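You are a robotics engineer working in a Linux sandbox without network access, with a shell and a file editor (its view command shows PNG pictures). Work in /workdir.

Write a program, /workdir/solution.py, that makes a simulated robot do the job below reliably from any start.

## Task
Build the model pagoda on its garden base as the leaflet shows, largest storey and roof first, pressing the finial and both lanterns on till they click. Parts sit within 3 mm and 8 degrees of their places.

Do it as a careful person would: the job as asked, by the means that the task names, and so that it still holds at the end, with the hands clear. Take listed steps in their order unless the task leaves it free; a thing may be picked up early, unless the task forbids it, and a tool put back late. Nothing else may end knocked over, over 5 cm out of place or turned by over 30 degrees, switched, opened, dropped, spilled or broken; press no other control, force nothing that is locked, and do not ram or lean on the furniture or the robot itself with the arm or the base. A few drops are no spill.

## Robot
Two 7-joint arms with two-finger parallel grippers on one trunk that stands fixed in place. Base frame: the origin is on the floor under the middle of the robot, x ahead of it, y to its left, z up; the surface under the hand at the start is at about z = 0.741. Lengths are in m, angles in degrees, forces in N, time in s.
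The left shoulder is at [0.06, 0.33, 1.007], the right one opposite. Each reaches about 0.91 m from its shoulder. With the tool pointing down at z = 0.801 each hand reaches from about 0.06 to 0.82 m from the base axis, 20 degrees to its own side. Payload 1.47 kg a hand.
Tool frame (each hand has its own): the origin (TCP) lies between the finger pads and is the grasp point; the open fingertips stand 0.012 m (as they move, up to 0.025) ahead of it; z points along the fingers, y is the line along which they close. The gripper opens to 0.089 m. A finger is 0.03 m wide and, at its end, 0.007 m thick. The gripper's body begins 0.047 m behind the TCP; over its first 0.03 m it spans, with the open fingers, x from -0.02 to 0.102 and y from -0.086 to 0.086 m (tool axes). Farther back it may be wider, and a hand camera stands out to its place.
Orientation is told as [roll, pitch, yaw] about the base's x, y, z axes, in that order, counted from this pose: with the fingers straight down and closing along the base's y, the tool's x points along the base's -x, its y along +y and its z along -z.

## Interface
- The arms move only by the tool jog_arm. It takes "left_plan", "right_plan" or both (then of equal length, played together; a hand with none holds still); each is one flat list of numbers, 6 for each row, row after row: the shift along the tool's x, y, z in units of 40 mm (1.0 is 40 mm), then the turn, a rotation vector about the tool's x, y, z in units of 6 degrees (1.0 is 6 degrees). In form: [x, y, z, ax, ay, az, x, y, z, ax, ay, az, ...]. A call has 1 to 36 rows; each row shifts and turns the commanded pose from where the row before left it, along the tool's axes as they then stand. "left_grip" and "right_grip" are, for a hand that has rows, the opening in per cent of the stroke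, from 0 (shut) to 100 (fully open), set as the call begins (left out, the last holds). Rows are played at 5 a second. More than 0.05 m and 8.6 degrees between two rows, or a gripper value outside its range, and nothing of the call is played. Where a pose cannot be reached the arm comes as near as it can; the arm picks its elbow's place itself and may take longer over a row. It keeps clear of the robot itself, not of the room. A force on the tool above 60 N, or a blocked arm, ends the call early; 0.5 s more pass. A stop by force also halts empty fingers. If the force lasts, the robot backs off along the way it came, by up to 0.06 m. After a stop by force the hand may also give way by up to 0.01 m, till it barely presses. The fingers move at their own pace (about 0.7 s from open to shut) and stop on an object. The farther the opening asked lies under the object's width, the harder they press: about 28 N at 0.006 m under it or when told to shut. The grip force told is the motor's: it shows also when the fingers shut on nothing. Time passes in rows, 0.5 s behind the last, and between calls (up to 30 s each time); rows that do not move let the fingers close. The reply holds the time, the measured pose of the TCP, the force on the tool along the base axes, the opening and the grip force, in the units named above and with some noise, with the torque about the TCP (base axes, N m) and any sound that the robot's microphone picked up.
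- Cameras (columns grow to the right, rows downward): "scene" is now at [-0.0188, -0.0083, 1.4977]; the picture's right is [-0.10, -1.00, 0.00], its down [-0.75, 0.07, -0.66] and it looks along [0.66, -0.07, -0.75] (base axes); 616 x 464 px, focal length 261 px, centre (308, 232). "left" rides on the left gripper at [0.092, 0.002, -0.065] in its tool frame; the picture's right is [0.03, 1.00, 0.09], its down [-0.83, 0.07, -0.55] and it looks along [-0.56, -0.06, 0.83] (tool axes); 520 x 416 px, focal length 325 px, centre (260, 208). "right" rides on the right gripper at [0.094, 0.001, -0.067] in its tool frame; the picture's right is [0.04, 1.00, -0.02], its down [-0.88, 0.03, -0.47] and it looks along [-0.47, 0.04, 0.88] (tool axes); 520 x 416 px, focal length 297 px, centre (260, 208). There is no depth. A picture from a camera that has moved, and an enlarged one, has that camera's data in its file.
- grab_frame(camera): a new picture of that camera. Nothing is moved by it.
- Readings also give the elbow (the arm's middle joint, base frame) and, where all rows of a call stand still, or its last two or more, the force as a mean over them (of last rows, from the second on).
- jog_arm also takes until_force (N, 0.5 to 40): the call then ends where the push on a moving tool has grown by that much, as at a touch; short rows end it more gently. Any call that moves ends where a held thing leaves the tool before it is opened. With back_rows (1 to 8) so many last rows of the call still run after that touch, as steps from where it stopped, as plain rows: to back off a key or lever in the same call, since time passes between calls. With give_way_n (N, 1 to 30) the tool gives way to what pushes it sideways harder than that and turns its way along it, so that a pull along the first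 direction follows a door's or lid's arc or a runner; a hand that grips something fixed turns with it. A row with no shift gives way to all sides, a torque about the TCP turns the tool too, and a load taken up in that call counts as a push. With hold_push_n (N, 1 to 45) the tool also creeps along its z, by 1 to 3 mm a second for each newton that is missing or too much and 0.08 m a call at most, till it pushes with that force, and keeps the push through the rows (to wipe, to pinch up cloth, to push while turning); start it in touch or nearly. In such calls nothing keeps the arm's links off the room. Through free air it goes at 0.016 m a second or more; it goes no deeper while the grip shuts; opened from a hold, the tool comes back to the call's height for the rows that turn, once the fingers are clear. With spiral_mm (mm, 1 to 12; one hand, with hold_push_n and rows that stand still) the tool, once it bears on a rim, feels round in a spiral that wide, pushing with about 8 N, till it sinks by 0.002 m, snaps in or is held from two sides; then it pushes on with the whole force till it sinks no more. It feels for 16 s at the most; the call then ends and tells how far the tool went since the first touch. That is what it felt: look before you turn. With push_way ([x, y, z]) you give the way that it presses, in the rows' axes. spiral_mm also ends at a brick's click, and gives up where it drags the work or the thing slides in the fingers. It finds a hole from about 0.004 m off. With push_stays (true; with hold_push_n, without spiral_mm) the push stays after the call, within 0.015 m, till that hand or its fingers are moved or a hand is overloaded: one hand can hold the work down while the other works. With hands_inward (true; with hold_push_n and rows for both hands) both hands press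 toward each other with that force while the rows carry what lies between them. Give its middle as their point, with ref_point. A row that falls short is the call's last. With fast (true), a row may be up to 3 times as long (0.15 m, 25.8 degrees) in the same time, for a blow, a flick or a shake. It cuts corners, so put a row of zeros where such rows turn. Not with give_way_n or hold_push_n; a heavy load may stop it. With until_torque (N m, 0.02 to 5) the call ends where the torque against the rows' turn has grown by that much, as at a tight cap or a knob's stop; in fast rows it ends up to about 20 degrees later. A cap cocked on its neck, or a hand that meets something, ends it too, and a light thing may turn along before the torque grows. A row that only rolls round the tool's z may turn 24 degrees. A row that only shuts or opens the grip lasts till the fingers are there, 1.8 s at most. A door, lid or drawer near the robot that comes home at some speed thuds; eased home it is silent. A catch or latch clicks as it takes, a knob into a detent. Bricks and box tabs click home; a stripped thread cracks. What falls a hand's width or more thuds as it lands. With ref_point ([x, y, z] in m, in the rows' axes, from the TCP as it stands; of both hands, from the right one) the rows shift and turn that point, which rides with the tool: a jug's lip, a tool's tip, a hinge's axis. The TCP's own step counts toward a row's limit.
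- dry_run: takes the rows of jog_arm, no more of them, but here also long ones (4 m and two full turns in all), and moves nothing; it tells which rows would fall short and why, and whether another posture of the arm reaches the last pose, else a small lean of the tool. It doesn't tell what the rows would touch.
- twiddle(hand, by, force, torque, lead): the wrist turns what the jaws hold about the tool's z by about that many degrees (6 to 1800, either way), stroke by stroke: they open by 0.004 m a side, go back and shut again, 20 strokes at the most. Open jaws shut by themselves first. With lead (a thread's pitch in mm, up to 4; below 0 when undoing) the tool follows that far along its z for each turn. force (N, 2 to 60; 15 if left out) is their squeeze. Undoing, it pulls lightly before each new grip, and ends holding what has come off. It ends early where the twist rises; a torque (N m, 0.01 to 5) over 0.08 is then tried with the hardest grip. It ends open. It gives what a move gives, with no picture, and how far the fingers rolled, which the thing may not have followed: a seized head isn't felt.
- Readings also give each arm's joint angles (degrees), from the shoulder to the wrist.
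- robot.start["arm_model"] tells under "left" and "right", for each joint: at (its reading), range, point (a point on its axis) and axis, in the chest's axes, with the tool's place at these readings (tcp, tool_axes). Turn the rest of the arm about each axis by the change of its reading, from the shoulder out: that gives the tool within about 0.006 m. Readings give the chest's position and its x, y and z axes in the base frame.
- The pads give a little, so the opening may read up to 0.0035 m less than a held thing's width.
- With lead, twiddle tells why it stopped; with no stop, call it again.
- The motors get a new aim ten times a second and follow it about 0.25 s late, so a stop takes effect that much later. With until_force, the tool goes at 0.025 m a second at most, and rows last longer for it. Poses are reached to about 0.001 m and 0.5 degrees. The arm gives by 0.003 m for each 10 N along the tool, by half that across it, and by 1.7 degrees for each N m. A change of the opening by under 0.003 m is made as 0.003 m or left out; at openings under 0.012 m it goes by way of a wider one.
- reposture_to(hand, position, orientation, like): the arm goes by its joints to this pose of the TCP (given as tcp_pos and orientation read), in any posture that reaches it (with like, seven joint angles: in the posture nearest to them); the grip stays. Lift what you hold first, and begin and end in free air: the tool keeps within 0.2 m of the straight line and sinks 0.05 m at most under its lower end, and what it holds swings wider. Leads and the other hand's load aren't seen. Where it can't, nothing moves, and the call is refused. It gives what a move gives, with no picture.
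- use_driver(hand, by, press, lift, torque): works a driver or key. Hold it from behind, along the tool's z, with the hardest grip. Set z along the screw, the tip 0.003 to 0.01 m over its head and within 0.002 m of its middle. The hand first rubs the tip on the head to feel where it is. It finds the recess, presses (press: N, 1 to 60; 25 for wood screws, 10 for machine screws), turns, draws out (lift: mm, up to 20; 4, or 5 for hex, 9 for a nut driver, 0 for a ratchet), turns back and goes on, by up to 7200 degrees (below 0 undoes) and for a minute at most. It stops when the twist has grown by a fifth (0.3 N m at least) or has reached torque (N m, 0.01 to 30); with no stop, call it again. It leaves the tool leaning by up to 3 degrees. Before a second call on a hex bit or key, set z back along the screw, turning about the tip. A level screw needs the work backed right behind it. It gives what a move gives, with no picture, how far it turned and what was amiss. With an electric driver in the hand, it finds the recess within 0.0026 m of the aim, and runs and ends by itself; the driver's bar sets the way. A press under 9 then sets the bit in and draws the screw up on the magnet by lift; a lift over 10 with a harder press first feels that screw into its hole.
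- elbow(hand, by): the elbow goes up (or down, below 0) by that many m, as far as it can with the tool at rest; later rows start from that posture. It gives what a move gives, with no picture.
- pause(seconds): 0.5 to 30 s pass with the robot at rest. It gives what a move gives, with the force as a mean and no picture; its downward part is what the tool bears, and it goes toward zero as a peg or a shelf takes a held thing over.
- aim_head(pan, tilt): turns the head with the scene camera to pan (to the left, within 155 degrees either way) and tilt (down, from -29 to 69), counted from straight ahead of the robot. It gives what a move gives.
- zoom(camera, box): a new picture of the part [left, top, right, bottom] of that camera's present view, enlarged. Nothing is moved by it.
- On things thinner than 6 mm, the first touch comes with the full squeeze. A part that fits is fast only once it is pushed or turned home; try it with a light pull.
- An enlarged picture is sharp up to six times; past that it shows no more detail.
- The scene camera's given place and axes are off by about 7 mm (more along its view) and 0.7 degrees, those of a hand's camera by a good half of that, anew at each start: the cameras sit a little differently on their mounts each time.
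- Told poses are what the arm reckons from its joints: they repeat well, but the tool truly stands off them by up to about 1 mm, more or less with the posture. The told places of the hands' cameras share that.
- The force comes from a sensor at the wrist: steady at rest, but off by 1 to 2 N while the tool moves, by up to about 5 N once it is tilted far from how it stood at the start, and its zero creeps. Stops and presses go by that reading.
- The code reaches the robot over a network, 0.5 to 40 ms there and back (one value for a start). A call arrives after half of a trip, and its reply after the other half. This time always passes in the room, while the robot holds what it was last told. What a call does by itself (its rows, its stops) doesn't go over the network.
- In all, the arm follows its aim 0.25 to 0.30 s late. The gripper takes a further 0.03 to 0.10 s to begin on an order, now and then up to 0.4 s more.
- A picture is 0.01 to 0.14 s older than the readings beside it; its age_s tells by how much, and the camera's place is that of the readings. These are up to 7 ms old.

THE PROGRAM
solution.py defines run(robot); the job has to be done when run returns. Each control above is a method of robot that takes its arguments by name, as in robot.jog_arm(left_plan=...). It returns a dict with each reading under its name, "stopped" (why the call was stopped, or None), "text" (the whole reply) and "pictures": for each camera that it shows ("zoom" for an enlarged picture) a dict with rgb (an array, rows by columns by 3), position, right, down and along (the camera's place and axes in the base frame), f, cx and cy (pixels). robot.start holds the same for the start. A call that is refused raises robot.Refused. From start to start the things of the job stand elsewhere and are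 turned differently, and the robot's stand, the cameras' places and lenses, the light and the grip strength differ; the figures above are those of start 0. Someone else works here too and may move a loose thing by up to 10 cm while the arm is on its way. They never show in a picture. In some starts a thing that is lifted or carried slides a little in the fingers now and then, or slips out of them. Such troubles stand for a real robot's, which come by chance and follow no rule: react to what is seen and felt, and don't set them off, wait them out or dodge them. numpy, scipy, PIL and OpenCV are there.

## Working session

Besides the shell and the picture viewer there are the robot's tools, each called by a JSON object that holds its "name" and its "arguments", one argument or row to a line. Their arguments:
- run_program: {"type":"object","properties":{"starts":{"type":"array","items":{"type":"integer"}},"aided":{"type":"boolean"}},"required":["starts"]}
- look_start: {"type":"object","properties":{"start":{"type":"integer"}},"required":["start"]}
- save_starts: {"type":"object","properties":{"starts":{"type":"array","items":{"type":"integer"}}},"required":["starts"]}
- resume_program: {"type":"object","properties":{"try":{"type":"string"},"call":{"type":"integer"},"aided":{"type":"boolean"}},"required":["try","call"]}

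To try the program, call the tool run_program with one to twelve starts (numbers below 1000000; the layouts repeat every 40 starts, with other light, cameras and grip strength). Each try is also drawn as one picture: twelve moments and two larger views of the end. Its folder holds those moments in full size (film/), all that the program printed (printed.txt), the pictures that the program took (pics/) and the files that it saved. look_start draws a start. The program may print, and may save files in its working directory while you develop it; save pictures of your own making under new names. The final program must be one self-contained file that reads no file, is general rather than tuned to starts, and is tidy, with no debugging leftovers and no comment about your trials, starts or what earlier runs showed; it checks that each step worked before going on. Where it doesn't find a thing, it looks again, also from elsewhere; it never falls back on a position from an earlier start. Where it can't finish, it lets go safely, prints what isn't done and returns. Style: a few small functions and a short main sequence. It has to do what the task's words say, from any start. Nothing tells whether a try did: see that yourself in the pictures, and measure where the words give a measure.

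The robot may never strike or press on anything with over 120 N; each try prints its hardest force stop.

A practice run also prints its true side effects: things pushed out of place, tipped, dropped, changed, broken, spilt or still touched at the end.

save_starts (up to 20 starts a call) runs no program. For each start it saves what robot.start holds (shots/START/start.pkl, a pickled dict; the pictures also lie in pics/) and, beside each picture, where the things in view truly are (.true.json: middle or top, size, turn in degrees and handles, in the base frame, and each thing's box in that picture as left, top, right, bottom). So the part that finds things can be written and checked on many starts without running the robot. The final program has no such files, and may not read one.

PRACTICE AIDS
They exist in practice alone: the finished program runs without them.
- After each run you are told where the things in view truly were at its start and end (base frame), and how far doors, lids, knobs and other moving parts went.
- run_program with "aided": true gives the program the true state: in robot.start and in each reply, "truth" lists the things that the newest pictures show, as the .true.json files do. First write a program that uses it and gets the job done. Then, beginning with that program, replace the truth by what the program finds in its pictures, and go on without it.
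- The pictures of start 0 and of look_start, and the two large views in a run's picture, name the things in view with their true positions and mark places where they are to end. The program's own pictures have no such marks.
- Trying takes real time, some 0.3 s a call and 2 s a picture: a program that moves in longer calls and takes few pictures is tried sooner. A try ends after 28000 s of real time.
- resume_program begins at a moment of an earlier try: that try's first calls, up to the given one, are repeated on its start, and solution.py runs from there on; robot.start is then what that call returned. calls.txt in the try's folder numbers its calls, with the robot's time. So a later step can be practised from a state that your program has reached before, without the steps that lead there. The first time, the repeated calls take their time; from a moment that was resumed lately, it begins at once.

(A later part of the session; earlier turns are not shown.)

```bash
cd /workdir; for s in 158 162 156; do echo "#### $s"; grep -n -A200 '^ *[0-9]* lane' runs/053_start$s/dbg.txt | cut -d- -f2- | grep -v -e 'carried' -e 'presence' -e ' pillar \[' | cut -c1-200; done
```

```text
#### 158
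45: 299 lane 30.726
 339 inspect pillar 0.489 <663.2 -374.6 746.6 y-28.5 t0.3> [664.52 -375.31 1006.28]
 344 lay inf
 345 lay 1.005
 345 move pillar right 1.005 tool <-13.5 -7.8 245.3 y30.0 t110.0> to <685.3 99.8 766.6 y-86.3 t90.0>
 363   hover 0.442 <663.1 -375.3 746.5 y-28.5 t0.3> <648.8 -375.8 1056.5 y1.3 t110.4>
 368   down [0.62 0.19 0.44 -3.00 -2.12 1.06]
 370   gripped 4.723 4.800 25.8000 [0.60 -0.20 0.20]
 399 ===== 13 trial 0
 425 survey [pillar] missing [pillar]
 462 survey [pillar] missing []
 499   streak <689.4 96.1 744.4 y94.8 t90.0> [711.15 -162.65 744.36]
 499 inspect pillar 0.415 <690.1 96.1 744.7 y-85.2 t89.9> [711.70 -162.69 745.02]
 503   easiest 3.688 1 <698.9 -118.1 770.0 y-80.0 t155.2> 0.626 13 0.642
 509   easiest 0.919 1 <703.0 -88.4 773.8 y94.8 t172.0> 2.967 16 4.998
 509   drag plan 1.702 -4.500 0 0.919 [0.18 8.00 0.00 0.00]
 509   rescue [4.59 3.89]
 509 drag 3.885 <703.0 -88.4 775.8 y94.8 t172.0> [-8.93 -0.75 -0.63]
 531   hover 0.208 <689.9 96.1 744.6 y-85.1 t89.9> <701.7 -89.7 800.0 y94.8 t172.1>
 534   down [-0.31 0.59 -0.58 1.75 1.18 0.52]
 540   touched <704.0 -88.1 772.4 y94.8 t172.1> [0.20 -0.20 0.80]
 541   bearing <703.7 -88.2 772.3 y94.8 t172.1> [-0.40 -0.60 2.30]
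 545   dragged <694.4 -88.7 771.7 y94.8 t172.1> [-0.50 -0.70 2.50]
 567   streak <684.5 96.3 743.5 y-85.2 t90.0> [706.09 -162.47 743.57]
 568 inspect pillar 0.464 <684.4 96.6 743.4 y-85.2 t90.0> [706.17 -162.11 743.54]
 571   easiest 2.295 1 <702.2 -148.7 766.2 y94.8 t173.0> 0.882 80 1.483
 571   rescue [2.90]
 571 move pillar right 2.895 tool <-22.7 -2.8 246.0 y7.0 t90.0> to <678.8 121.1 764.5 y-4.1 t90.0>
 585   hover 0.104 <684.7 96.7 743.4 y-85.1 t90.0> <700.3 -148.4 797.6 y94.7 t172.9>
 585 mishap the pillar is no longer where it was 6.000 <684.7 96.7 743.4 y-85.1 t90.0>
 585 TROUBLE the pillar is no longer where it was
 600   streak <684.3 96.5 743.8 y94.9 t90.0> [706.36 -162.19 743.72]
 601 inspect pillar 0.466 <684.2 98.4 743.8 y-85.2 t90.0> [706.00 -160.35 743.89]
 604   easiest 2.035 1 <701.4 -139.1 766.6 y94.8 t173.0> 1.085 110 1.611
 604   rescue [2.94]
 604 move pillar right 2.935 tool <-22.7 -2.8 238.1 y7.0 t90.0> to <678.5 125.1 762.6 y7.6 t90.0>
 616   hover 0.124 <684.6 99.8 743.7 y-85.7 t90.0> <699.6 -139.5 798.8 y94.9 t172.9>
 616 mishap the pillar is no longer where it was 6.000 <684.6 99.8 743.7 y-85.7 t90.0>
 616 TROUBLE the pillar is no longer where it was
 631   streak <684.3 99.5 743.4 y94.9 t90.0> [706.39 -159.19 743.39]
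 631 inspect pillar 0.392 <685.7 100.0 743.3 y94.8 t90.0> [707.32 -158.82 743.22]
 635   easiest 3.522 1 <703.0 -145.7 769.6 y92.9 t163.5> 0.663 22 0.941
 641   easiest 0.642 1 <698.3 -92.5 771.9 y94.8 t172.0> 4.328 27 5.734
 641   drag plan 2.572 -1.500 0 0.642 [0.19 8.00 0.00 0.00]
 641   rescue [4.72 4.70]
 641 drag 4.700 <698.3 -92.5 773.9 y94.8 t172.0> [-2.98 -0.25 -0.21]
 656   tight route 1
 664   hover 0.205 <684.9 100.0 743.3 y95.3 t90.0> <696.2 -92.9 797.9 y94.6 t172.0>
 666   down [-0.11 -0.12 0.00 0.00 -2.51 3.35]
 670   touched <697.7 -92.7 772.3 y94.6 t172.0> [-0.50 -0.40 0.60]
 671   bearing <697.8 -92.7 772.3 y94.6 t172.0> [-0.90 -0.70 2.20]
 672   dragged <694.7 -92.8 772.0 y94.6 t171.9> [-0.40 -0.80 3.00]
 694   streak <681.6 97.7 743.6 y-85.0 t90.0> [703.98 -161.00 743.62]
 694 inspect pillar 0.422 <681.9 98.3 743.6 y-85.1 t90.0> [703.87 -160.43 743.62]
 698   easiest 2.711 1 <700.2 -155.2 770.0 y93.0 t163.5> 1.349 65 1.355
 698   rescue [3.31]
 698 move pillar right 3.311 tool <-26.4 -3.2 254.1 y7.0 t75.0> to <678.3 129.1 760.6 y23.6 t90.0>
 713   hover 0.102 <682.2 98.9 743.3 y87.2 t90.0> <698.1 -156.3 798.9 y93.1 t163.5>
 713 mishap the pillar is no longer where it was 7.900 <682.2 98.9 743.3 y87.2 t90.0>
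 713 TROUBLE the pillar is no longer where it was
 729   streak <681.4 99.7 744.3 y95.0 t90.0> [704.14 -158.97 744.23]
 729 inspect pillar 0.366 <681.7 99.6 744.0 y-85.1 t90.0> [703.92 -159.10 744.01]
 734   easiest 2.285 1 <699.6 -146.0 769.7 y93.0 t163.5> 1.042 72 1.743
 734   rescue [3.19]
 734 move pillar right 3.185 tool <-25.7 -3.2 246.3 y7.0 t75.0> to <678.5 125.1 760.6 y30.4 t90.0>
 748   hover 0.110 <682.2 100.0 743.8 y85.2 t90.0> <697.6 -146.8 798.5 y93.0 t163.6>
 748 mishap the pillar is no longer where it was 7.900 <682.2 100.0 743.8 y85.2 t90.0>
 748 TROUBLE the pillar is no longer where it was
 763   streak <681.3 100.8 744.2 y-85.1 t90.0> [703.54 -157.90 744.28]
 763 inspect pillar 0.355 <681.7 100.5 744.0 y-85.1 t90.0> [703.80 -158.20 744.18]
 769   easiest 2.261 1 <699.5 -145.1 769.9 y93.0 t163.5> 1.203 119 1.900
 769   rescue [3.46]
 769 move pillar right 3.461 tool <-25.7 -3.2 246.3 y7.0 t75.0> to <678.5 125.1 760.5 y-18.6 t90.0>
 782   hover 0.120 <681.9 100.0 743.9 y-84.6 t90.0> <697.7 -144.4 798.9 y93.2 t163.5>
 782 mishap the pillar is no longer where it was 7.900 <681.9 100.0 743.9 y-84.6 t90.0>
 782 TROUBLE the pillar is no longer where it was
 782 ===== 13 trial 1
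 811 survey [pillar] missing [pillar]
 853 survey [pillar] missing []
 882   streak <681.6 97.7 744.0 y-85.1 t90.0> [703.70 -161.02 744.26]
 883 inspect pillar 0.457 <683.0 98.4 744.0 y-85.2 t89.9> [704.82 -160.39 744.25]
 888   easiest 2.128 1 <699.9 -139.4 769.9 y93.0 t163.4> 1.268 93 1.973
 888   rescue [3.03]
 888 move pillar right 3.028 tool <-25.7 -3.2 238.4 y7.0 t75.0> to <689.7 59.8 758.5 y-46.5 t90.0>
 905   hover 0.119 <681.9 99.7 743.5 y-85.0 t90.0> <698.2 -139.6 798.6 y92.9 t163.4>
 905 mishap the pillar is no longer where it was 7.200 <681.9 99.7 743.5 y-85.0 t90.0>
 905 TROUBLE the pillar is no longer where it was
 921   streak <681.7 96.3 744.0 y-85.1 t90.0> [703.77 -162.47 744.12]
 921 inspect pillar 0.393 <681.9 96.6 743.9 y-85.1 t90.0> [703.85 -162.10 744.10]
 925   easiest 2.205 1 <698.9 -141.1 769.8 y93.0 t163.4> 1.116 123 1.816
 925   rescue [3.41]
 925 move pillar right 3.405 tool <-25.7 -3.2 238.4 y7.0 t75.0> to <689.7 59.8 758.5 y-29.9 t90.0>
 940   hover 0.123 <682.0 99.2 743.3 y-85.2 t90.0> <697.5 -141.5 798.6 y93.1 t163.4>
 940 mishap the pillar is no longer where it was 7.200 <682.0 99.2 743.3 y-85.2 t90.0>
 940 TROUBLE the pillar is no longer where it was
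 957   streak <681.3 100.5 744.4 y95.0 t90.0> [704.02 -158.19 744.34]
 957 inspect pillar 0.356 <681.8 100.0 744.0 y-85.1 t90.0> [703.92 -158.77 744.12]
 961   easiest 2.247 1 <700.3 -153.5 769.8 y93.0 t163.5> 1.145 102 1.839
 961   rescue [3.75]
 961 move pillar right 3.747 tool <-25.7 -3.2 254.1 y7.0 t75.0> to <689.7 59.8 758.5 y-16.6 t90.0>
 976   hover 0.111 <682.1 99.9 743.9 y-84.4 t90.0> <698.7 -153.6 798.6 y92.8 t163.4>
 976 mishap the pillar is no longer where it was 7.200 <682.1 99.9 743.9 y-84.4 t90.0>
 976 TROUBLE the pillar is no longer where it was
 991   streak <681.5 101.5 744.1 y94.8 t90.0> [703.22 -157.22 744.03]
 991 inspect pillar 0.353 <681.6 101.3 743.9 y-85.1 t90.0> [703.68 -157.46 743.94]
 995   easiest 2.311 1 <699.4 -144.3 769.6 y93.0 t163.5> 0.970 75 1.665
1001   easiest 2.567 1 <696.6 -82.7 775.9 y96.0 t164.5> 0.641 10 0.641
1001   drag plan 1.930 -4.500 0 2.567 [0.19 4.00 0.00 15.00]
1001   rescue [4.11 4.44]
1001 move pillar right 4.111 tool <-25.7 -3.2 246.3 y7.0 t75.0> to <689.7 59.8 758.6 y-4.4 t90.0>
1020   hover 0.119 <682.1 100.2 743.9 y-84.1 t90.0> <697.8 -144.9 798.5 y92.8 t163.5>
1020 mishap the pillar is no longer where it was 7.200 <682.1 100.2 743.9 y-84.1 t90.0>
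1020 TROUBLE the pillar is no longer where it was
1037   streak <681.3 101.7 743.8 y-85.1 t89.9> [703.35 -157.04 744.07]
1037 inspect pillar 0.353 <681.6 101.4 743.6 y-85.1 t89.9> [703.71 -157.28 743.94]
1041   easiest 2.351 1 <699.4 -144.1 769.6 y93.0 t163.4> 0.945 71 1.648
1049   easiest 2.599 1 <696.7 -82.5 775.8 y-84.1 t164.6> 0.678 8 0.678
1049   drag plan 1.991 -4.500 0 2.599 [0.19 4.00 180.00 -15.00]
1049   rescue [4.45 4.51]
1049 move pillar right 4.451 tool <-25.7 -3.2 246.3 y7.0 t75.0> to <689.7 59.8 758.4 y-61.7 t89.9>
1067   hover 0.111 <682.1 100.3 743.8 y-85.0 t89.9> <697.5 -144.2 797.4 y92.9 t163.5>
1067 mishap the pillar is no longer where it was 7.200 <682.1 100.3 743.8 y-85.0 t89.9>
1067 TROUBLE the pillar is no longer where it was
1084   streak <681.2 101.9 743.4 y-85.0 t90.0> [703.94 -156.79 743.39]
1085 inspect pillar 0.352 <681.7 101.8 743.1 y-85.1 t90.0> [703.87 -156.92 743.21]
1088   easiest 3.061 1 <699.5 -143.8 769.6 y93.0 t163.5> 0.937 20 0.938
1095   easiest 0.459 1 <695.6 -90.6 772.0 y94.9 t176.0> 4.215 27 5.747
1095   drag plan 2.665 1.500 0 0.459 [0.19 4.00 0.00 0.00]
1095   rescue [5.46 4.76]
1095 drag 4.756 <695.6 -90.6 774.0 y94.9 t176.0> [2.99 0.26 0.10]
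1113   hover 0.207 <681.9 101.8 743.3 y-86.1 t90.0> <694.9 -89.8 797.3 y94.9 t176.1>
1115   down [0.76 0.10 0.48 1.74 -1.27 -1.17]
1119   touched <696.0 -89.9 772.1 y94.9 t176.1> [-0.10 0.10 0.90]
1120   bearing <696.4 -89.9 772.1 y94.9 t176.1> [-0.40 -0.20 2.30]
1123   dragged <698.9 -89.6 772.3 y94.9 t176.1> [-0.10 0.00 2.60]
1144   streak <684.7 98.1 743.4 y-85.2 t90.0> [706.39 -160.63 743.45]
1145 inspect pillar 0.415 <685.9 99.0 743.3 y-85.2 t90.0> [707.56 -159.72 743.42]
1150   easiest 3.360 1 <702.6 -138.8 769.8 y92.9 t163.5> 0.743 42 0.881
1150   rescue [3.96]
1150 move pillar right 3.960 tool <-26.4 -3.2 238.4 y7.0 t75.0> to <689.7 59.8 758.5 y-14.7 t90.0>
1165   hover 0.138 <684.9 99.9 743.5 y-86.5 t90.0> <701.4 -138.4 798.1 y92.8 t163.5>
1165 mishap the pillar is no longer where it was 6.000 <684.9 99.9 743.5 y-86.5 t90.0>
1165 TROUBLE the pillar is no longer where it was
1165 ===== 13 trial 2
1191 survey [pillar] missing [pillar]
1232 survey [pillar] missing []
1265   streak <684.5 96.2 743.4 y-85.2 t90.0> [706.40 -162.51 743.54]
1266 inspect pillar 0.452 <685.9 96.1 743.2 y94.8 t90.0> [707.60 -162.63 743.19]
1272   easiest 3.337 1 <702.6 -141.7 769.6 y92.9 t163.5> 0.771 22 0.912
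1282   easiest 0.524 1 <697.9 -88.5 771.9 y94.8 t172.0> 4.252 32 5.689
1282   drag plan 2.638 -1.500 0 0.524 [0.18 8.00 0.00 0.00]
1282   rescue [4.24 4.74]
1282 move pillar right 4.237 tool <-26.4 -3.2 238.4 y7.0 t75.0> to <684.2 115.7 770.6 y29.3 t90.0>
1302   hover 0.108 <685.1 96.0 743.5 y-94.1 t90.0> <700.6 -142.1 797.8 y92.9 t163.6>
1302 mishap the pillar is no longer where it was 7.200 <685.1 96.0 743.5 y-94.1 t90.0>
1302 TROUBLE the pillar is no longer where it was
1321   streak <684.5 95.9 743.5 y94.9 t90.0> [706.74 -162.85 743.37]
1322 inspect pillar 0.461 <684.6 95.9 743.4 y94.9 t90.0> [706.69 -162.79 743.27]
1327   easiest 2.436 1 <700.7 -125.9 766.7 y94.9 t173.0> 1.211 69 1.247
1327   rescue [3.64]
1327 move pillar right 3.636 tool <-23.4 -2.9 222.4 y7.0 t90.0> to <682.6 139.7 758.7 y61.0 t90.1>
1339   hover 0.150 <684.9 99.3 743.1 y95.5 t90.0> <698.8 -126.4 797.4 y95.0 t173.0>
1339 mishap the pillar is no longer where it was 7.200 <684.9 99.3 743.1 y95.5 t90.0>
1339 TROUBLE the pillar is no longer where it was
1358   streak <685.1 95.5 743.8 y94.8 t90.0> [706.75 -163.29 743.66]
1359 inspect pillar 0.390 <686.4 95.1 743.5 y94.8 t90.0> [708.05 -163.70 743.32]
1363   easiest 3.455 1 <702.0 -150.5 766.4 y94.8 t168.0> 0.500 29 0.663
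1370   easiest 0.692 1 <698.3 -89.6 772.1 y94.8 t172.0> 4.545 36 5.887
1370   drag plan 2.336 -1.500 0 0.692 [0.18 8.00 0.00 0.00]
1370   rescue [4.95 4.47]
1370 drag 4.475 <698.3 -89.6 774.1 y94.8 t172.0> [-2.97 -0.25 -0.21]
#### 162
37: 280 lane 25.715
 325 inspect pillar 0.516 <766.5 -291.0 748.5 y119.3 t0.2> [766.00 -290.17 1018.91]
 328 lay inf
 329 lay 1.004
 329 move pillar right 1.004 tool <7.2 12.4 257.8 y-120.0 t120.0> to <763.5 205.4 768.5 y6.3 t90.0>
 339   hover 0.455 <766.4 -291.1 748.6 y119.3 t0.2> <751.8 -290.0 1069.2 y-0.4 t119.8>
 345   down [-1.19 0.18 -0.69 0.35 -0.22 -0.75]
 348   gripped 4.918 4.900 26.3000 [0.20 0.10 0.20]
 383 ===== 13 trial 0
 406 survey [pillar] missing [pillar]
 450 survey [pillar] missing []
 480   streak <756.0 231.2 746.4 y96.6 t90.0> [786.88 -37.46 746.42]
 481 inspect pillar 0.475 <756.5 232.1 746.3 y-83.5 t90.0> [787.35 -36.57 746.47]
 485   easiest inf 0 <758.9 211.7 770.1 y96.5 t180.0> -4.244 0 -0.654
 491   easiest 3.153 0 <753.4 219.3 775.0 y96.5 t172.0> 0.599 8 0.718
 491   drag plan 3.122 1.500 0 3.153 [0.01 8.00 0.00 0.00]
 491   rescue [inf 5.75]
 491 drag 5.753 <753.4 219.3 777.0 y96.5 t172.0> [2.97 0.34 0.21]
 512   hover 0.283 <757.1 232.5 746.2 y-83.5 t90.0> <751.4 218.5 801.1 y96.7 t171.9>
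 514   down [-0.31 0.32 0.11 -1.75 1.30 -3.06]
 518   touched <754.4 219.3 774.9 y96.6 t171.9> [-0.40 0.50 1.20]
 519   bearing <754.4 219.3 774.8 y96.6 t171.8> [-0.70 0.70 2.30]
 521   dragged <757.8 219.7 774.9 y96.6 t171.8> [-0.20 1.00 2.40]
 547   streak <763.1 231.2 746.3 y96.3 t90.0> [792.86 -37.57 746.19]
 547 inspect pillar 0.471 <762.6 232.0 746.0 y96.5 t90.0> [793.32 -36.60 745.85]
 551   easiest inf 0 <784.0 -6.1 773.0 y-76.6 t147.9> 0.812 7 0.817
 557   easiest inf 0 <774.4 229.2 772.8 y96.5 t160.0> -15.116 0 -1.471
 557   drag plan 3.635 -4.500 0 inf [0.00 -20.00 0.00 0.00]
 557   rescue [inf inf]
 557 no move
 589   streak <762.6 229.2 745.5 y96.5 t90.0> [793.00 -39.44 745.41]
 589 inspect pillar 0.470 <762.8 229.4 745.4 y96.5 t90.0> [793.47 -39.27 745.39]
 593   easiest inf 0 <784.2 -8.8 772.6 y103.4 t147.9> 0.336 7 0.337
 599   easiest inf 0 <774.6 226.6 772.2 y96.5 t160.0> -15.246 0 0.190
 599   drag plan 4.117 -4.500 0 inf [0.00 -20.00 0.00 0.00]
 599   rescue [inf inf]
 599 no move
 632   streak <762.0 231.7 746.3 y-83.5 t90.0> [792.55 -36.95 746.35]
 633 inspect pillar 0.464 <762.0 232.6 746.4 y96.5 t90.2> [792.54 -36.06 745.43]
 636   easiest inf 0 <783.3 -5.7 772.7 y103.4 t147.7> 0.482 7 0.513
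 643   easiest inf 0 <773.8 229.7 773.2 y96.5 t160.0> -14.441 0 -1.346
 643   drag plan 4.067 -4.500 0 inf [0.00 -20.00 0.00 0.00]
 643   rescue [inf inf]
 643 no move
 671   streak <761.0 229.3 749.4 y96.9 t90.7> [793.66 -39.07 745.99]
 671 inspect pillar 0.480 <762.6 230.0 748.1 y96.6 t90.3> [793.56 -38.61 746.62]
 675   easiest inf 0 <783.5 -0.1 773.3 y-76.6 t147.6> 1.092 23 1.777
 682   easiest inf 0 <774.5 227.1 774.9 y96.6 t160.0> -14.249 0 -0.021
 682   drag plan 2.745 -4.500 0 inf [0.00 -20.00 0.00 0.00]
 682   rescue [inf inf]
 682 no move
 718   streak <762.1 230.3 745.7 y-83.4 t90.0> [793.26 -38.27 745.75]
 718 inspect pillar 0.467 <762.5 232.1 745.7 y96.5 t90.0> [793.15 -36.49 745.65]
 722   easiest inf 0 <785.7 -22.3 772.8 y103.4 t147.9> 0.599 7 0.609
 728   easiest inf 0 <774.3 229.4 772.5 y96.5 t160.0> -15.114 0 -1.662
 728   drag plan 3.580 -4.500 0 inf [0.00 -20.00 0.00 0.00]
 728   rescue [inf inf]
 728 no move
 759   streak <760.4 230.1 747.0 y97.1 t90.2> [793.84 -38.25 746.10]
 759 inspect pillar 0.477 <762.5 231.1 746.7 y96.5 t90.1> [793.16 -37.52 746.10]
 763   easiest inf 0 <782.9 1.0 773.4 y-76.6 t147.8> 1.137 20 1.137
 770   easiest inf 0 <774.3 228.3 773.5 y96.5 t160.0> -14.689 0 -1.199
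 770   drag plan 3.221 -4.500 0 inf [0.00 -20.00 0.00 0.00]
 770   rescue [inf inf]
 770 no move
 770 ===== 13 trial 1
 807 survey [pillar] missing [pillar]
 853 survey [pillar] missing []
 888   streak <760.2 230.3 747.7 y97.1 t90.2> [793.80 -38.03 746.78]
 889 inspect pillar 0.481 <762.5 231.6 747.5 y96.5 t90.1> [793.19 -37.05 746.79]
 893   easiest inf 0 <785.9 -22.9 773.3 y103.4 t147.8> 1.082 35 1.832
 899   easiest inf 0 <774.3 228.7 774.3 y96.5 t160.0> -14.485 0 -1.041
 899   drag plan 2.821 -4.500 0 inf [0.00 -20.00 0.00 0.00]
 899   rescue [inf inf]
 899 no move
 926   streak <761.2 229.4 746.9 y96.8 t90.2> [793.19 -39.09 745.81]
 926 inspect pillar 0.473 <762.6 229.9 746.8 y96.5 t90.2> [793.28 -38.75 745.84]
 930   easiest inf 0 <784.0 -8.4 773.1 y103.4 t147.7> 0.889 7 0.920
 936   easiest inf 0 <774.4 227.0 773.6 y96.5 t160.0> -14.634 0 0.066
 936   drag plan 3.286 -4.500 0 inf [0.00 -20.00 0.00 0.00]
 936   rescue [inf inf]
 936 no move
 963   streak <761.3 229.9 746.9 y96.9 t90.1> [793.71 -38.58 746.41]
 964 inspect pillar 0.473 <762.9 229.9 746.9 y96.5 t90.1> [793.64 -38.72 746.38]
 968   easiest inf 0 <783.6 -0.1 772.9 y-76.6 t147.8> 0.718 20 1.402
 975   easiest inf 0 <774.7 227.1 773.7 y96.5 t160.0> -14.889 0 0.041
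 975   drag plan 3.235 -4.500 0 inf [0.00 -20.00 0.00 0.00]
 975   rescue [inf inf]
 975 no move
1002   streak <761.6 229.4 751.3 y96.8 t91.2> [793.66 -38.99 745.67]
1002 inspect pillar 0.471 <763.3 229.6 750.4 y96.5 t90.9> [793.68 -39.04 746.12]
1006   easiest inf 0 <783.7 -0.8 773.2 y103.4 t147.0> 0.982 24 1.667
1013   easiest inf 0 <773.6 226.2 777.4 y96.5 t160.0> -14.924 0 -2.121
1013   drag plan 2.413 0 -50.000 inf [0.00 -20.00 0.00 0.00]
1013   rescue [inf inf]
1013 no move
1038   streak <761.4 228.9 750.7 y96.9 t90.9> [793.80 -39.49 746.46]
1038 inspect pillar 0.471 <763.1 229.2 749.8 y96.5 t90.6> [793.63 -39.47 746.91]
1043   easiest 5.870 1 <780.9 -8.9 772.6 y115.5 t131.1> 0.300 47 2.150
1050   easiest inf 0 <783.2 37.3 779.8 y-82.4 t163.9> 0.963 3 0.977
1050   drag plan 2.110 -1.500 0 inf [0.20 4.00 180.00 -15.00]
1050   rescue [7.97 inf]
1050 move pillar right 7.970 tool <-25.4 -9.2 238.3 y-160.0 t135.0> to <769.9 165.7 762.0 y92.2 t90.6>
1070   hover 0.312 <763.1 229.2 750.0 y96.6 t90.6> <775.8 -10.4 804.4 y115.7 t131.0>
1073   down [-0.14 0.04 -0.69 0.50 1.49 0.23]
1076   gripped 0.000 0.000 22.2000 [0.90 0.00 0.60]
1077    !! 530 jog_arm [] stopped in row 3 (right hand): the held thing left the tool; the commanded pose is now the measured one
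1086 FETCHED 0
1086 ===== 13 trial 2
1111 survey [pillar] missing [pillar]
1154 survey [pillar] missing []
1187   streak <757.5 229.7 746.4 y-81.8 t90.0> [795.94 -37.94 746.46]
1187 inspect pillar 0.480 <759.2 230.9 746.5 y97.7 t90.0> [795.61 -37.00 746.30]
1191   easiest inf 0 <783.8 8.8 772.4 y-79.1 t160.8> 0.511 3 0.511
1198   easiest inf 0 <771.5 228.4 773.1 y97.7 t160.0> -12.398 0 -0.601
1198   drag plan 3.763 -6.000 0 inf [0.00 -20.00 0.00 0.00]
1198   rescue [inf inf]
1198 no move
1226   streak <757.6 229.6 746.3 y98.2 t90.0> [795.98 -38.09 746.22]
1226 inspect pillar 0.482 <759.0 232.1 746.0 y-82.2 t90.0> [795.44 -35.76 746.07]
1232   easiest inf 0 <784.4 2.6 773.2 y-75.4 t147.9> 0.369 1 0.369
1239   easiest inf 0 <771.3 229.7 772.6 y97.8 t160.0> -12.500 0 -1.056
1239   drag plan 3.882 -6.000 0 inf [0.00 -20.00 0.00 0.00]
1239   rescue [inf inf]
1239 no move
1267   streak <758.0 228.9 746.5 y98.1 t90.1> [796.22 -38.75 746.18]
1268 inspect pillar 0.479 <759.5 229.2 746.4 y97.8 t90.0> [795.99 -38.72 746.25]
1274   easiest inf 0 <784.2 7.0 772.3 y-79.1 t160.8> 0.350 1 0.350
1283   easiest inf 0 <771.9 226.7 773.1 y97.8 t160.0> -12.549 0 -0.634
1283   drag plan 3.733 -6.000 0 inf [0.00 -20.00 0.00 0.00]
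1283   rescue [inf inf]
1283 no move
1308   streak <758.1 228.7 747.5 y98.1 t90.2> [796.21 -39.02 746.48]
1308 inspect pillar 0.479 <759.6 229.4 747.2 y97.7 t90.1> [795.93 -38.50 746.58]
1313   easiest inf 0 <784.2 7.2 772.7 y-79.1 t160.8> 0.547 4 0.547
1322   easiest inf 0 <772.0 226.9 773.8 y97.7 t160.0> -12.448 0 -0.383
1322   drag plan 3.351 -6.000 0 inf [0.00 -20.00 0.00 0.00]
1322   rescue [inf inf]
1322 no move
1348   streak <757.7 230.1 746.5 y98.2 t90.0> [796.12 -37.52 746.48]
1349 inspect pillar 0.481 <759.4 230.0 746.5 y97.7 t90.0> [795.74 -37.93 746.44]
1354   easiest inf 0 <783.9 7.8 772.5 y-79.1 t160.9> 0.562 3 0.562
1365   easiest inf 0 <771.8 227.5 773.2 y97.7 t160.0> -12.495 0 -0.612
1365   drag plan 3.652 -6.000 0 inf [0.00 -20.00 0.00 0.00]
1365   rescue [inf inf]
1365 no move
1390   streak <757.9 229.1 747.3 y98.1 t90.2> [796.11 -38.60 746.39]
1390 inspect pillar 0.482 <759.5 229.6 747.1 y97.7 t90.2> [795.80 -38.30 746.36]
1394   easiest inf 0 <784.0 7.4 772.5 y-79.1 t160.8> 0.543 4 0.543
1400   easiest inf 0 <771.9 227.1 773.7 y97.7 t160.0> -12.374 0 -0.264
1400   drag plan 3.591 -6.000 0 inf [0.00 -20.00 0.00 0.00]
1400   rescue [inf inf]
1400 no move
1426   streak <757.7 230.4 746.4 y-81.9 t90.0> [795.89 -37.28 746.47]
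1427 inspect pillar 0.482 <759.1 232.4 746.2 y97.7 t90.0> [795.44 -35.56 746.11]
1430   easiest inf 0 <783.6 10.2 772.2 y-79.1 t160.9> 0.309 2 0.363
1437   easiest inf 0 <771.4 229.9 772.8 y97.7 t160.0> -12.567 0 -0.862
1437   drag plan 3.765 -6.000 0 inf [0.00 -20.00 0.00 0.00]
1437   rescue [inf inf]
1437 no move
1451 done 923.300 calls 716 built 0
#### 156
40: 295 lane 26.722
 331 inspect pillar 0.530 <716.6 -416.6 754.1 y-98.6 t0.1> [716.52 -417.06 1021.30]
 335 lay inf
 336 lay 0.965
 336 move pillar right 0.965 tool <-0.0 -14.3 254.8 y90.0 t120.0> to <762.4 97.7 773.4 y-177.8 t90.0>
 346 OTHER POSTURE [1.50 3.40 -10.50 120.50 -9.40 -3.90 9.80] [4.66 6.64 -11.39 123.94 5.52 -10.46 -3.22] [7.00 6.80 -17.20 123.50 -12.30 -10.30 13.20]
 347   hover 0.527 <716.7 -417.1 754.2 y-98.6 t0.0> <702.8 -415.0 1071.4 y-8.7 t120.0>
 352   down [-0.66 1.02 -0.63 -1.11 -0.23 1.61]
 355   gripped 4.860 4.800 23.4000 [-0.40 0.60 -0.10]
 386 ===== 13 trial 0
 409 survey [pillar] missing [pillar]
 449 survey [pillar] missing []
 478   streak <765.6 93.2 750.2 y93.7 t90.0> [782.91 -173.38 750.22]
 478 inspect pillar 0.493 <765.7 93.9 750.4 y93.8 t90.0> [783.30 -172.70 750.20]
 481   easiest inf 0 <767.0 73.7 774.2 y93.8 t180.0> -11.526 0 -2.713
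 487   easiest 2.250 1 <773.4 -88.1 782.1 y-83.0 t160.8> 1.449 8 1.449
 487   drag plan 4.328 -7.000 0 2.250 [0.19 12.00 180.00 -15.00]
 487   rescue [inf 6.78]
 487 drag 6.778 <773.4 -88.1 784.1 y-83.0 t160.8> [-13.82 -0.91 -1.46]
 505   hover 0.500 <765.4 95.8 751.2 y93.5 t90.0> <770.3 -88.5 804.8 y-83.2 t161.0>
 508   down [-0.14 0.08 0.27 -1.31 3.77 1.70]
 513   touched <772.9 -86.1 782.7 y-83.2 t161.0> [-0.30 0.00 0.90]
 514   bearing <773.0 -86.2 782.7 y-83.1 t161.0> [-0.10 0.20 1.60]
 520   dragged <758.8 -86.8 781.2 y-83.2 t161.0> [-0.70 -0.10 2.80]
 544   streak <756.9 93.6 751.4 y93.8 t90.0> [774.74 -173.01 751.24]
 544 inspect pillar 0.503 <757.5 94.6 751.3 y93.8 t90.0> [775.31 -171.95 751.27]
 548   easiest 2.492 1 <769.1 -125.8 777.0 y-84.3 t163.5> 1.304 78 2.133
 548   rescue [3.09]
 548 move pillar right 3.092 tool <-25.7 -3.2 220.7 y7.0 t105.0> to <756.4 115.2 773.4 y81.3 t90.0>
 562   hover 0.496 <757.4 95.5 750.9 y93.2 t90.0> <766.6 -125.7 806.3 y-84.4 t163.4>
 564   down [-0.22 0.29 -0.61 1.14 -0.04 0.65]
 566   gripped 4.860 4.800 23.2000 [-0.60 0.20 -0.50]
 576 FETCHED 7
 576 ===== 13 trial 1
 601 survey [pillar] missing [pillar]
 641 survey [pillar] missing []
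 672   streak <757.6 113.4 751.4 y95.9 t90.0> [785.00 -152.35 751.25]
 673 inspect pillar 0.483 <757.4 114.3 751.7 y96.0 t90.2> [785.25 -151.42 750.96]
 676   easiest inf 0 <759.5 94.1 775.4 y96.0 t179.8> -5.081 0 -1.311
 682   easiest inf 0 <769.9 111.5 778.1 y96.0 t160.0> -10.002 0 0.240
 682   drag plan 3.013 -7.000 0 inf [0.00 -20.00 0.00 0.00]
 682   rescue [inf inf]
 682 no move
 708   streak <757.6 113.9 751.3 y-84.2 t90.0> [784.78 -151.85 751.28]
 708 inspect pillar 0.486 <757.5 114.6 751.5 y96.0 t90.1> [785.25 -151.15 750.94]
 712   easiest inf 0 <759.6 94.4 775.3 y96.0 t179.9> -5.194 0 -1.301
 717   easiest inf 0 <770.1 111.8 778.0 y96.0 t160.0> -10.163 0 0.101
 717   drag plan 2.933 -7.000 0 inf [0.00 -20.00 0.00 0.00]
 717   rescue [inf inf]
 717 no move
 745   streak <756.7 113.0 751.2 y96.1 t90.0> [785.08 -152.65 751.25]
 745 inspect pillar 0.485 <757.3 113.8 751.4 y96.0 t90.1> [785.07 -151.97 751.03]
 748   easiest inf 0 <759.4 93.6 775.2 y96.0 t179.9> -4.959 0 -1.098
 754   easiest inf 0 <769.9 111.0 777.8 y96.0 t160.0> -9.975 0 0.000
 754   drag plan 2.629 -7.000 0 inf [0.00 -20.00 0.00 0.00]
 754   rescue [inf inf]
 754 no move
 780   streak <757.2 112.3 751.3 y-84.0 t90.0> [784.87 -153.41 751.32]
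 781 inspect pillar 0.485 <757.4 112.2 751.3 y96.0 t90.1> [785.20 -153.51 750.90]
 784   easiest inf 0 <759.5 92.0 775.1 y96.0 t179.9> -5.036 0 -1.223
 790   easiest inf 0 <770.0 109.4 777.7 y96.0 t160.0> -10.085 0 -0.111
 790   drag plan 2.874 -7.000 0 inf [0.00 -20.00 0.00 0.00]
 790   rescue [inf inf]
 790 no move
 821   streak <757.6 113.2 751.2 y-84.2 t90.0> [784.47 -152.58 751.23]
 821 inspect pillar 0.479 <757.3 114.0 751.5 y96.0 t90.1> [785.17 -151.74 751.04]
 826   easiest inf 0 <759.4 93.8 775.3 y96.0 t179.9> -5.014 0 -1.163
 832   easiest inf 0 <769.9 111.2 777.9 y96.0 t160.0> -9.997 0 0.079
 832   drag plan 2.660 -7.000 0 inf [0.00 -20.00 0.00 0.00]
 832   rescue [inf inf]
 832 no move
 860   streak <757.2 112.8 751.6 y96.0 t90.1> [785.03 -152.91 751.15]
 860 inspect pillar 0.482 <757.4 113.6 751.8 y96.0 t90.1> [785.16 -152.10 751.10]
 864   easiest inf 0 <759.5 93.4 775.5 y96.0 t179.9> -5.044 0 -1.094
 870   easiest 4.082 0 <757.5 93.1 783.8 y93.8 t163.2> 0.347 1 0.347
 870   drag plan 2.549 -7.000 0 4.082 [0.01 8.00 0.00 -15.00]
 870   rescue [inf 5.37]
 870 drag 5.365 <757.5 93.1 785.8 y93.8 t163.2> [-13.86 -1.45 -0.97]
 889   hover 0.318 <757.3 115.7 750.8 y95.9 t90.1> <755.7 92.1 806.5 y93.8 t163.3>
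 892   down [-0.52 0.66 0.28 3.66 1.84 2.68]
 896   touched <757.7 94.6 782.9 y93.8 t163.3> [-0.60 -0.30 0.30]
 897   bearing <757.8 94.6 782.9 y93.7 t163.3> [-1.20 0.00 1.70]
 909   dragged <743.9 93.6 781.4 y93.7 t163.3> [-0.40 -0.20 -0.20]
 940   streak <753.9 112.0 751.3 y95.8 t90.0> [780.63 -153.81 751.12]
 940 inspect pillar 0.484 <754.1 112.0 751.3 y95.8 t90.0> [781.21 -153.79 751.06]
 944   easiest 3.707 1 <771.0 -108.1 777.1 y-81.0 t160.8> 0.698 4 0.698
 950   easiest inf 0 <757.7 100.0 783.3 y95.8 t165.0> 0.999 8 0.999
 950   drag plan 2.687 -7.000 0 inf [0.00 0.00 0.00 -15.00]
 950   rescue [4.31 inf]
 950 move pillar right 4.307 tool <-26.0 -5.5 220.7 y12.0 t105.0> to <766.0 57.6 765.5 y84.0 t90.0>
 974   hover 0.478 <754.0 113.2 751.8 y96.1 t90.0> <767.4 -108.6 805.9 y-80.9 t160.8>
 977   down [-0.50 -0.17 -0.43 0.91 -0.48 -2.32]
 980   gripped 0.000 0.000 20.4000 [-0.40 -0.20 1.00]
 990 FETCHED 0
 990 ===== 13 trial 2
1018 survey [pillar] missing [pillar]
1057 survey [pillar] missing []
1088   streak <758.5 114.1 751.2 y-85.1 t90.0> [781.48 -152.10 751.23]
1088 inspect pillar 0.485 <758.9 114.6 751.3 y94.9 t90.1> [781.76 -151.55 750.84]
1092   easiest inf 0 <760.6 94.4 775.1 y94.9 t179.9> -6.092 0 -0.204
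1097   easiest inf 0 <771.4 111.6 777.7 y94.9 t160.0> -11.367 0 -0.104
1097   drag plan 3.088 -7.000 0 inf [0.00 -20.00 0.00 0.00]
1097   rescue [inf inf]
1097 no move
1125   streak <758.7 113.1 751.4 y95.0 t90.0> [781.79 -153.07 751.22]
1126 inspect pillar 0.482 <759.1 113.6 751.3 y94.9 t90.0> [781.96 -152.61 751.06]
1129   easiest inf 0 <760.8 93.4 775.1 y94.9 t180.0> -6.265 0 -0.113
1135   easiest inf 0 <771.6 110.6 777.7 y94.9 t160.0> -11.534 0 -0.228
1135   drag plan 2.738 -7.000 0 inf [0.00 -20.00 0.00 0.00]
1135   rescue [inf inf]
1135 no move
1160   streak <758.7 115.1 751.3 y94.8 t90.0> [781.23 -151.13 751.26]
1161 inspect pillar 0.486 <759.0 115.1 751.3 y94.9 t90.1> [781.83 -151.06 750.83]
1166   easiest inf 0 <760.8 94.9 775.0 y94.9 t179.9> -6.255 0 -0.221
1171   easiest inf 0 <771.6 112.1 777.7 y94.9 t160.0> -11.535 0 -0.219
1171   drag plan 2.983 -7.000 0 inf [0.00 -20.00 0.00 0.00]
1171   rescue [inf inf]
1171 no move
1200   streak <758.7 114.0 751.2 y-85.1 t90.0> [781.30 -152.26 751.28]
1200 inspect pillar 0.486 <759.0 114.5 751.2 y94.9 t90.0> [781.80 -151.75 751.06]
1206   easiest inf 0 <760.7 94.3 775.0 y94.9 t180.0> -6.181 0 -0.033
1212   easiest inf 0 <771.5 111.4 777.6 y94.9 t160.0> -11.487 0 -0.212
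1212   drag plan 2.870 -7.000 0 inf [0.00 -20.00 0.00 0.00]
1212   rescue [inf inf]
1212 no move
1246   streak <759.1 113.9 751.1 y-85.2 t90.0> [781.67 -152.29 751.08]
1246 inspect pillar 0.488 <759.2 114.7 751.0 y94.9 t90.0> [782.12 -151.49 750.89]
1251   easiest inf 0 <760.9 94.5 774.8 y94.9 t180.0> -6.387 0 -0.293
1258   easiest inf 0 <771.7 111.7 777.5 y94.9 t160.0> -11.723 0 -0.360
1258   drag plan 2.932 -7.000 0 inf [0.00 -20.00 0.00 0.00]
1258   rescue [inf inf]
1258 no move
1285   streak <758.7 114.1 751.3 y94.9 t90.0> [781.44 -152.08 751.25]
1286 inspect pillar 0.486 <759.0 114.7 751.4 y94.9 t90.1> [781.94 -151.50 751.08]
1290   easiest inf 0 <760.8 94.5 775.1 y94.9 t179.9> -6.248 0 -0.083
1299   easiest inf 0 <771.6 111.7 777.8 y94.9 t160.0> -11.487 0 -0.211
1299   drag plan 2.716 -7.000 0 inf [0.00 -20.00 0.00 0.00]
1299   rescue [inf inf]
1299 no move
1325   streak <758.9 114.0 751.1 y94.9 t90.0> [781.78 -152.15 751.11]
1325 inspect pillar 0.486 <759.2 114.8 751.2 y94.9 t90.1> [782.06 -151.40 750.82]
1330   easiest inf 0 <760.9 94.6 774.9 y94.9 t179.9> -6.380 0 -0.339
1340   easiest inf 0 <771.7 111.8 777.6 y94.9 t160.0> -11.684 0 -0.343
1340   drag plan 3.030 -7.000 0 inf [0.00 -20.00 0.00 0.00]
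1340   rescue [inf inf]
1340 no move
1354 done 871.300 calls 659 built 0
```

```bash
cd /workdir && ls runs/053_start158 | grep jpg | head -12; grep -n -A22 "^def surroundings" src/b_shapes.py; grep -n -B1 -A12 "^def leaflet" src/b_shapes.py; grep -n -A22 "^def hand_boxes" src/*.py; cat > dev/q2.py <<'EOF'
import cv2,glob,numpy as np
A=[cv2.imread(sorted(glob.glob(f'/workdir/runs/053_start{s}/s*hover*.jpg'))[k]) for s,k in ((158,1),(158,2),(156,2),(156,4))]
cv2.imwrite('/workdir/pics/q2.png',np.vstack([np.hstack(A[:2]),np.hstack(A[2:])]))
EOF
python3 dev/q2.py
```

```text
s001_survey_finial.jpg
s002_inspect_pillar.jpg
s003_hover_pillar.jpg
s004_survey_finial.jpg
s005_survey_finial.jpg
s006_inspect_pillar.jpg
s007_hover_pillar.jpg
s008_inspect_pillar.jpg
s009_hover_pillar.jpg
s010_inspect_pillar.jpg
s011_hover_pillar.jpg
s012_inspect_pillar.jpg
123:def surroundings():
124-    """The desk and room for its other things, counted from the garden base."""
125-    boxes = [box((-200, 460), 900, (-700, -7)), box((-460, -200), 900, (-700, -35)),
126-             box((100, 190), (-60, 900), (-7, 22)), box((190, 460), 900, (-7, 150)), box((390, 460), 900, (0, 900)),
127-             box((-45, 90), (475, 900), (-7, 80)), box((-30, 80), (500, 900), (-7, 115)),
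128-             box((-140, 190), (-900, -550), (-7, 40)),
129-             box((-460, 460), (-900, -780), (-700, 900)), box((-200, 460), (-900, -630), (220, 900))]
130-    return Shape([patch([(-200, -900, -7), (460, -900, -7), (460, 900, -7), (-200, 900, -7)], "any")], boxes)
131-
132-
133-def unexplored():
134-    """Room for the loose parts and the leaflet while nothing has been found."""
135-    return np.array([box(200, 550, (0, 55)), box((-10, 90), (-440, -330), (0, 290)),
136-                     shift(0.1) @ turn("y", 28) @ box((0, 150), (-510, -10), (0, 310))])
137-
138-
139-def kit():
140-    """The parts in the leaflet's order."""
141-    halves, heights = (24.96, 22.56, 20.16, 17.76, 15.36, 11.52), (32.64, 25.92, 25.92, 25.92, 25.92)
142-    shapes = {"left lantern": lantern(), "right lantern": lantern(), "stair": stair()}
143-    for k in range(5):
144-        shapes[f"storey {k + 1}"] = storey(halves[k], heights[k])
145-        shapes[f"roof {k + 1}"] = roof(49.9 - 3.84 * k, halves[k + 1], "red" if k < 4 else "gold")
117-
118:def leaflet():
119-    sheet = patch(apply(LEAFLET_LEAN, [(0, -210, 0), (0, -210, 297), (0, 210, 297), (0, 210, 0)]), "gravel")
120-    return Shape([sheet], [turn("y", 29.5) @ box((1.5, 150), 213, (-20, 305))], "gravel")
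121-
122-
123-def surroundings():
124-    """The desk and room for its other things, counted from the garden base."""
125-    boxes = [box((-200, 460), 900, (-700, -7)), box((-460, -200), 900, (-700, -35)),
126-             box((100, 190), (-60, 900), (-7, 22)), box((190, 460), 900, (-7, 150)), box((390, 460), 900, (0, 900)),
127-             box((-45, 90), (475, 900), (-7, 80)), box((-30, 80), (500, 900), (-7, 115)),
128-             box((-140, 190), (-900, -550), (-7, 40)),
129-             box((-460, 460), (-900, -780), (-700, 900)), box((-200, 460), (-900, -630), (220, 900))]
130-    return Shape([patch([(-200, -900, -7), (460, -900, -7), (460, 900, -7), (-200, 900, -7)], "any")], boxes)
src/d_kinematics.py:89:def hand_boxes(width):
src/d_kinematics.py-90-    """The fingers, gripper, camera and wrist in the tool frame."""
src/d_kinematics.py-91-    y, tip = width / 2 / MM, fingertips(width) / MM
src/d_kinematics.py-92-    finger = [(15.5, y, y + 7.2, tip - 41, tip), (8.5, y + 7, y + 13.5, tip - 41, tip - 6),
src/d_kinematics.py-93-              (15, y + 1, y + 19, tip - 54, tip - 39), (12, y + 13, y + 34, -48, tip - 48),
src/d_kinematics.py-94-              (13, y + 28, min(88, y + 50), -75, tip - 57)]
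src/d_kinematics.py-95-    body = [box(24, 54, (-75, -45)), box(33, 55, (-115, -72)), box(46, 52, (-295, -112)),
src/d_kinematics.py-96-            box((-62, -30), 24, (-124, -79)), box((72, 115), 19, (-104, -61)), box((30, 80), 9, (-132, -86))]
src/d_kinematics.py-97-    return np.array([box(x, (side * a, side * b), (c, d)) for x, a, b, c, d in finger for side in (-1, 1)] + body)
```

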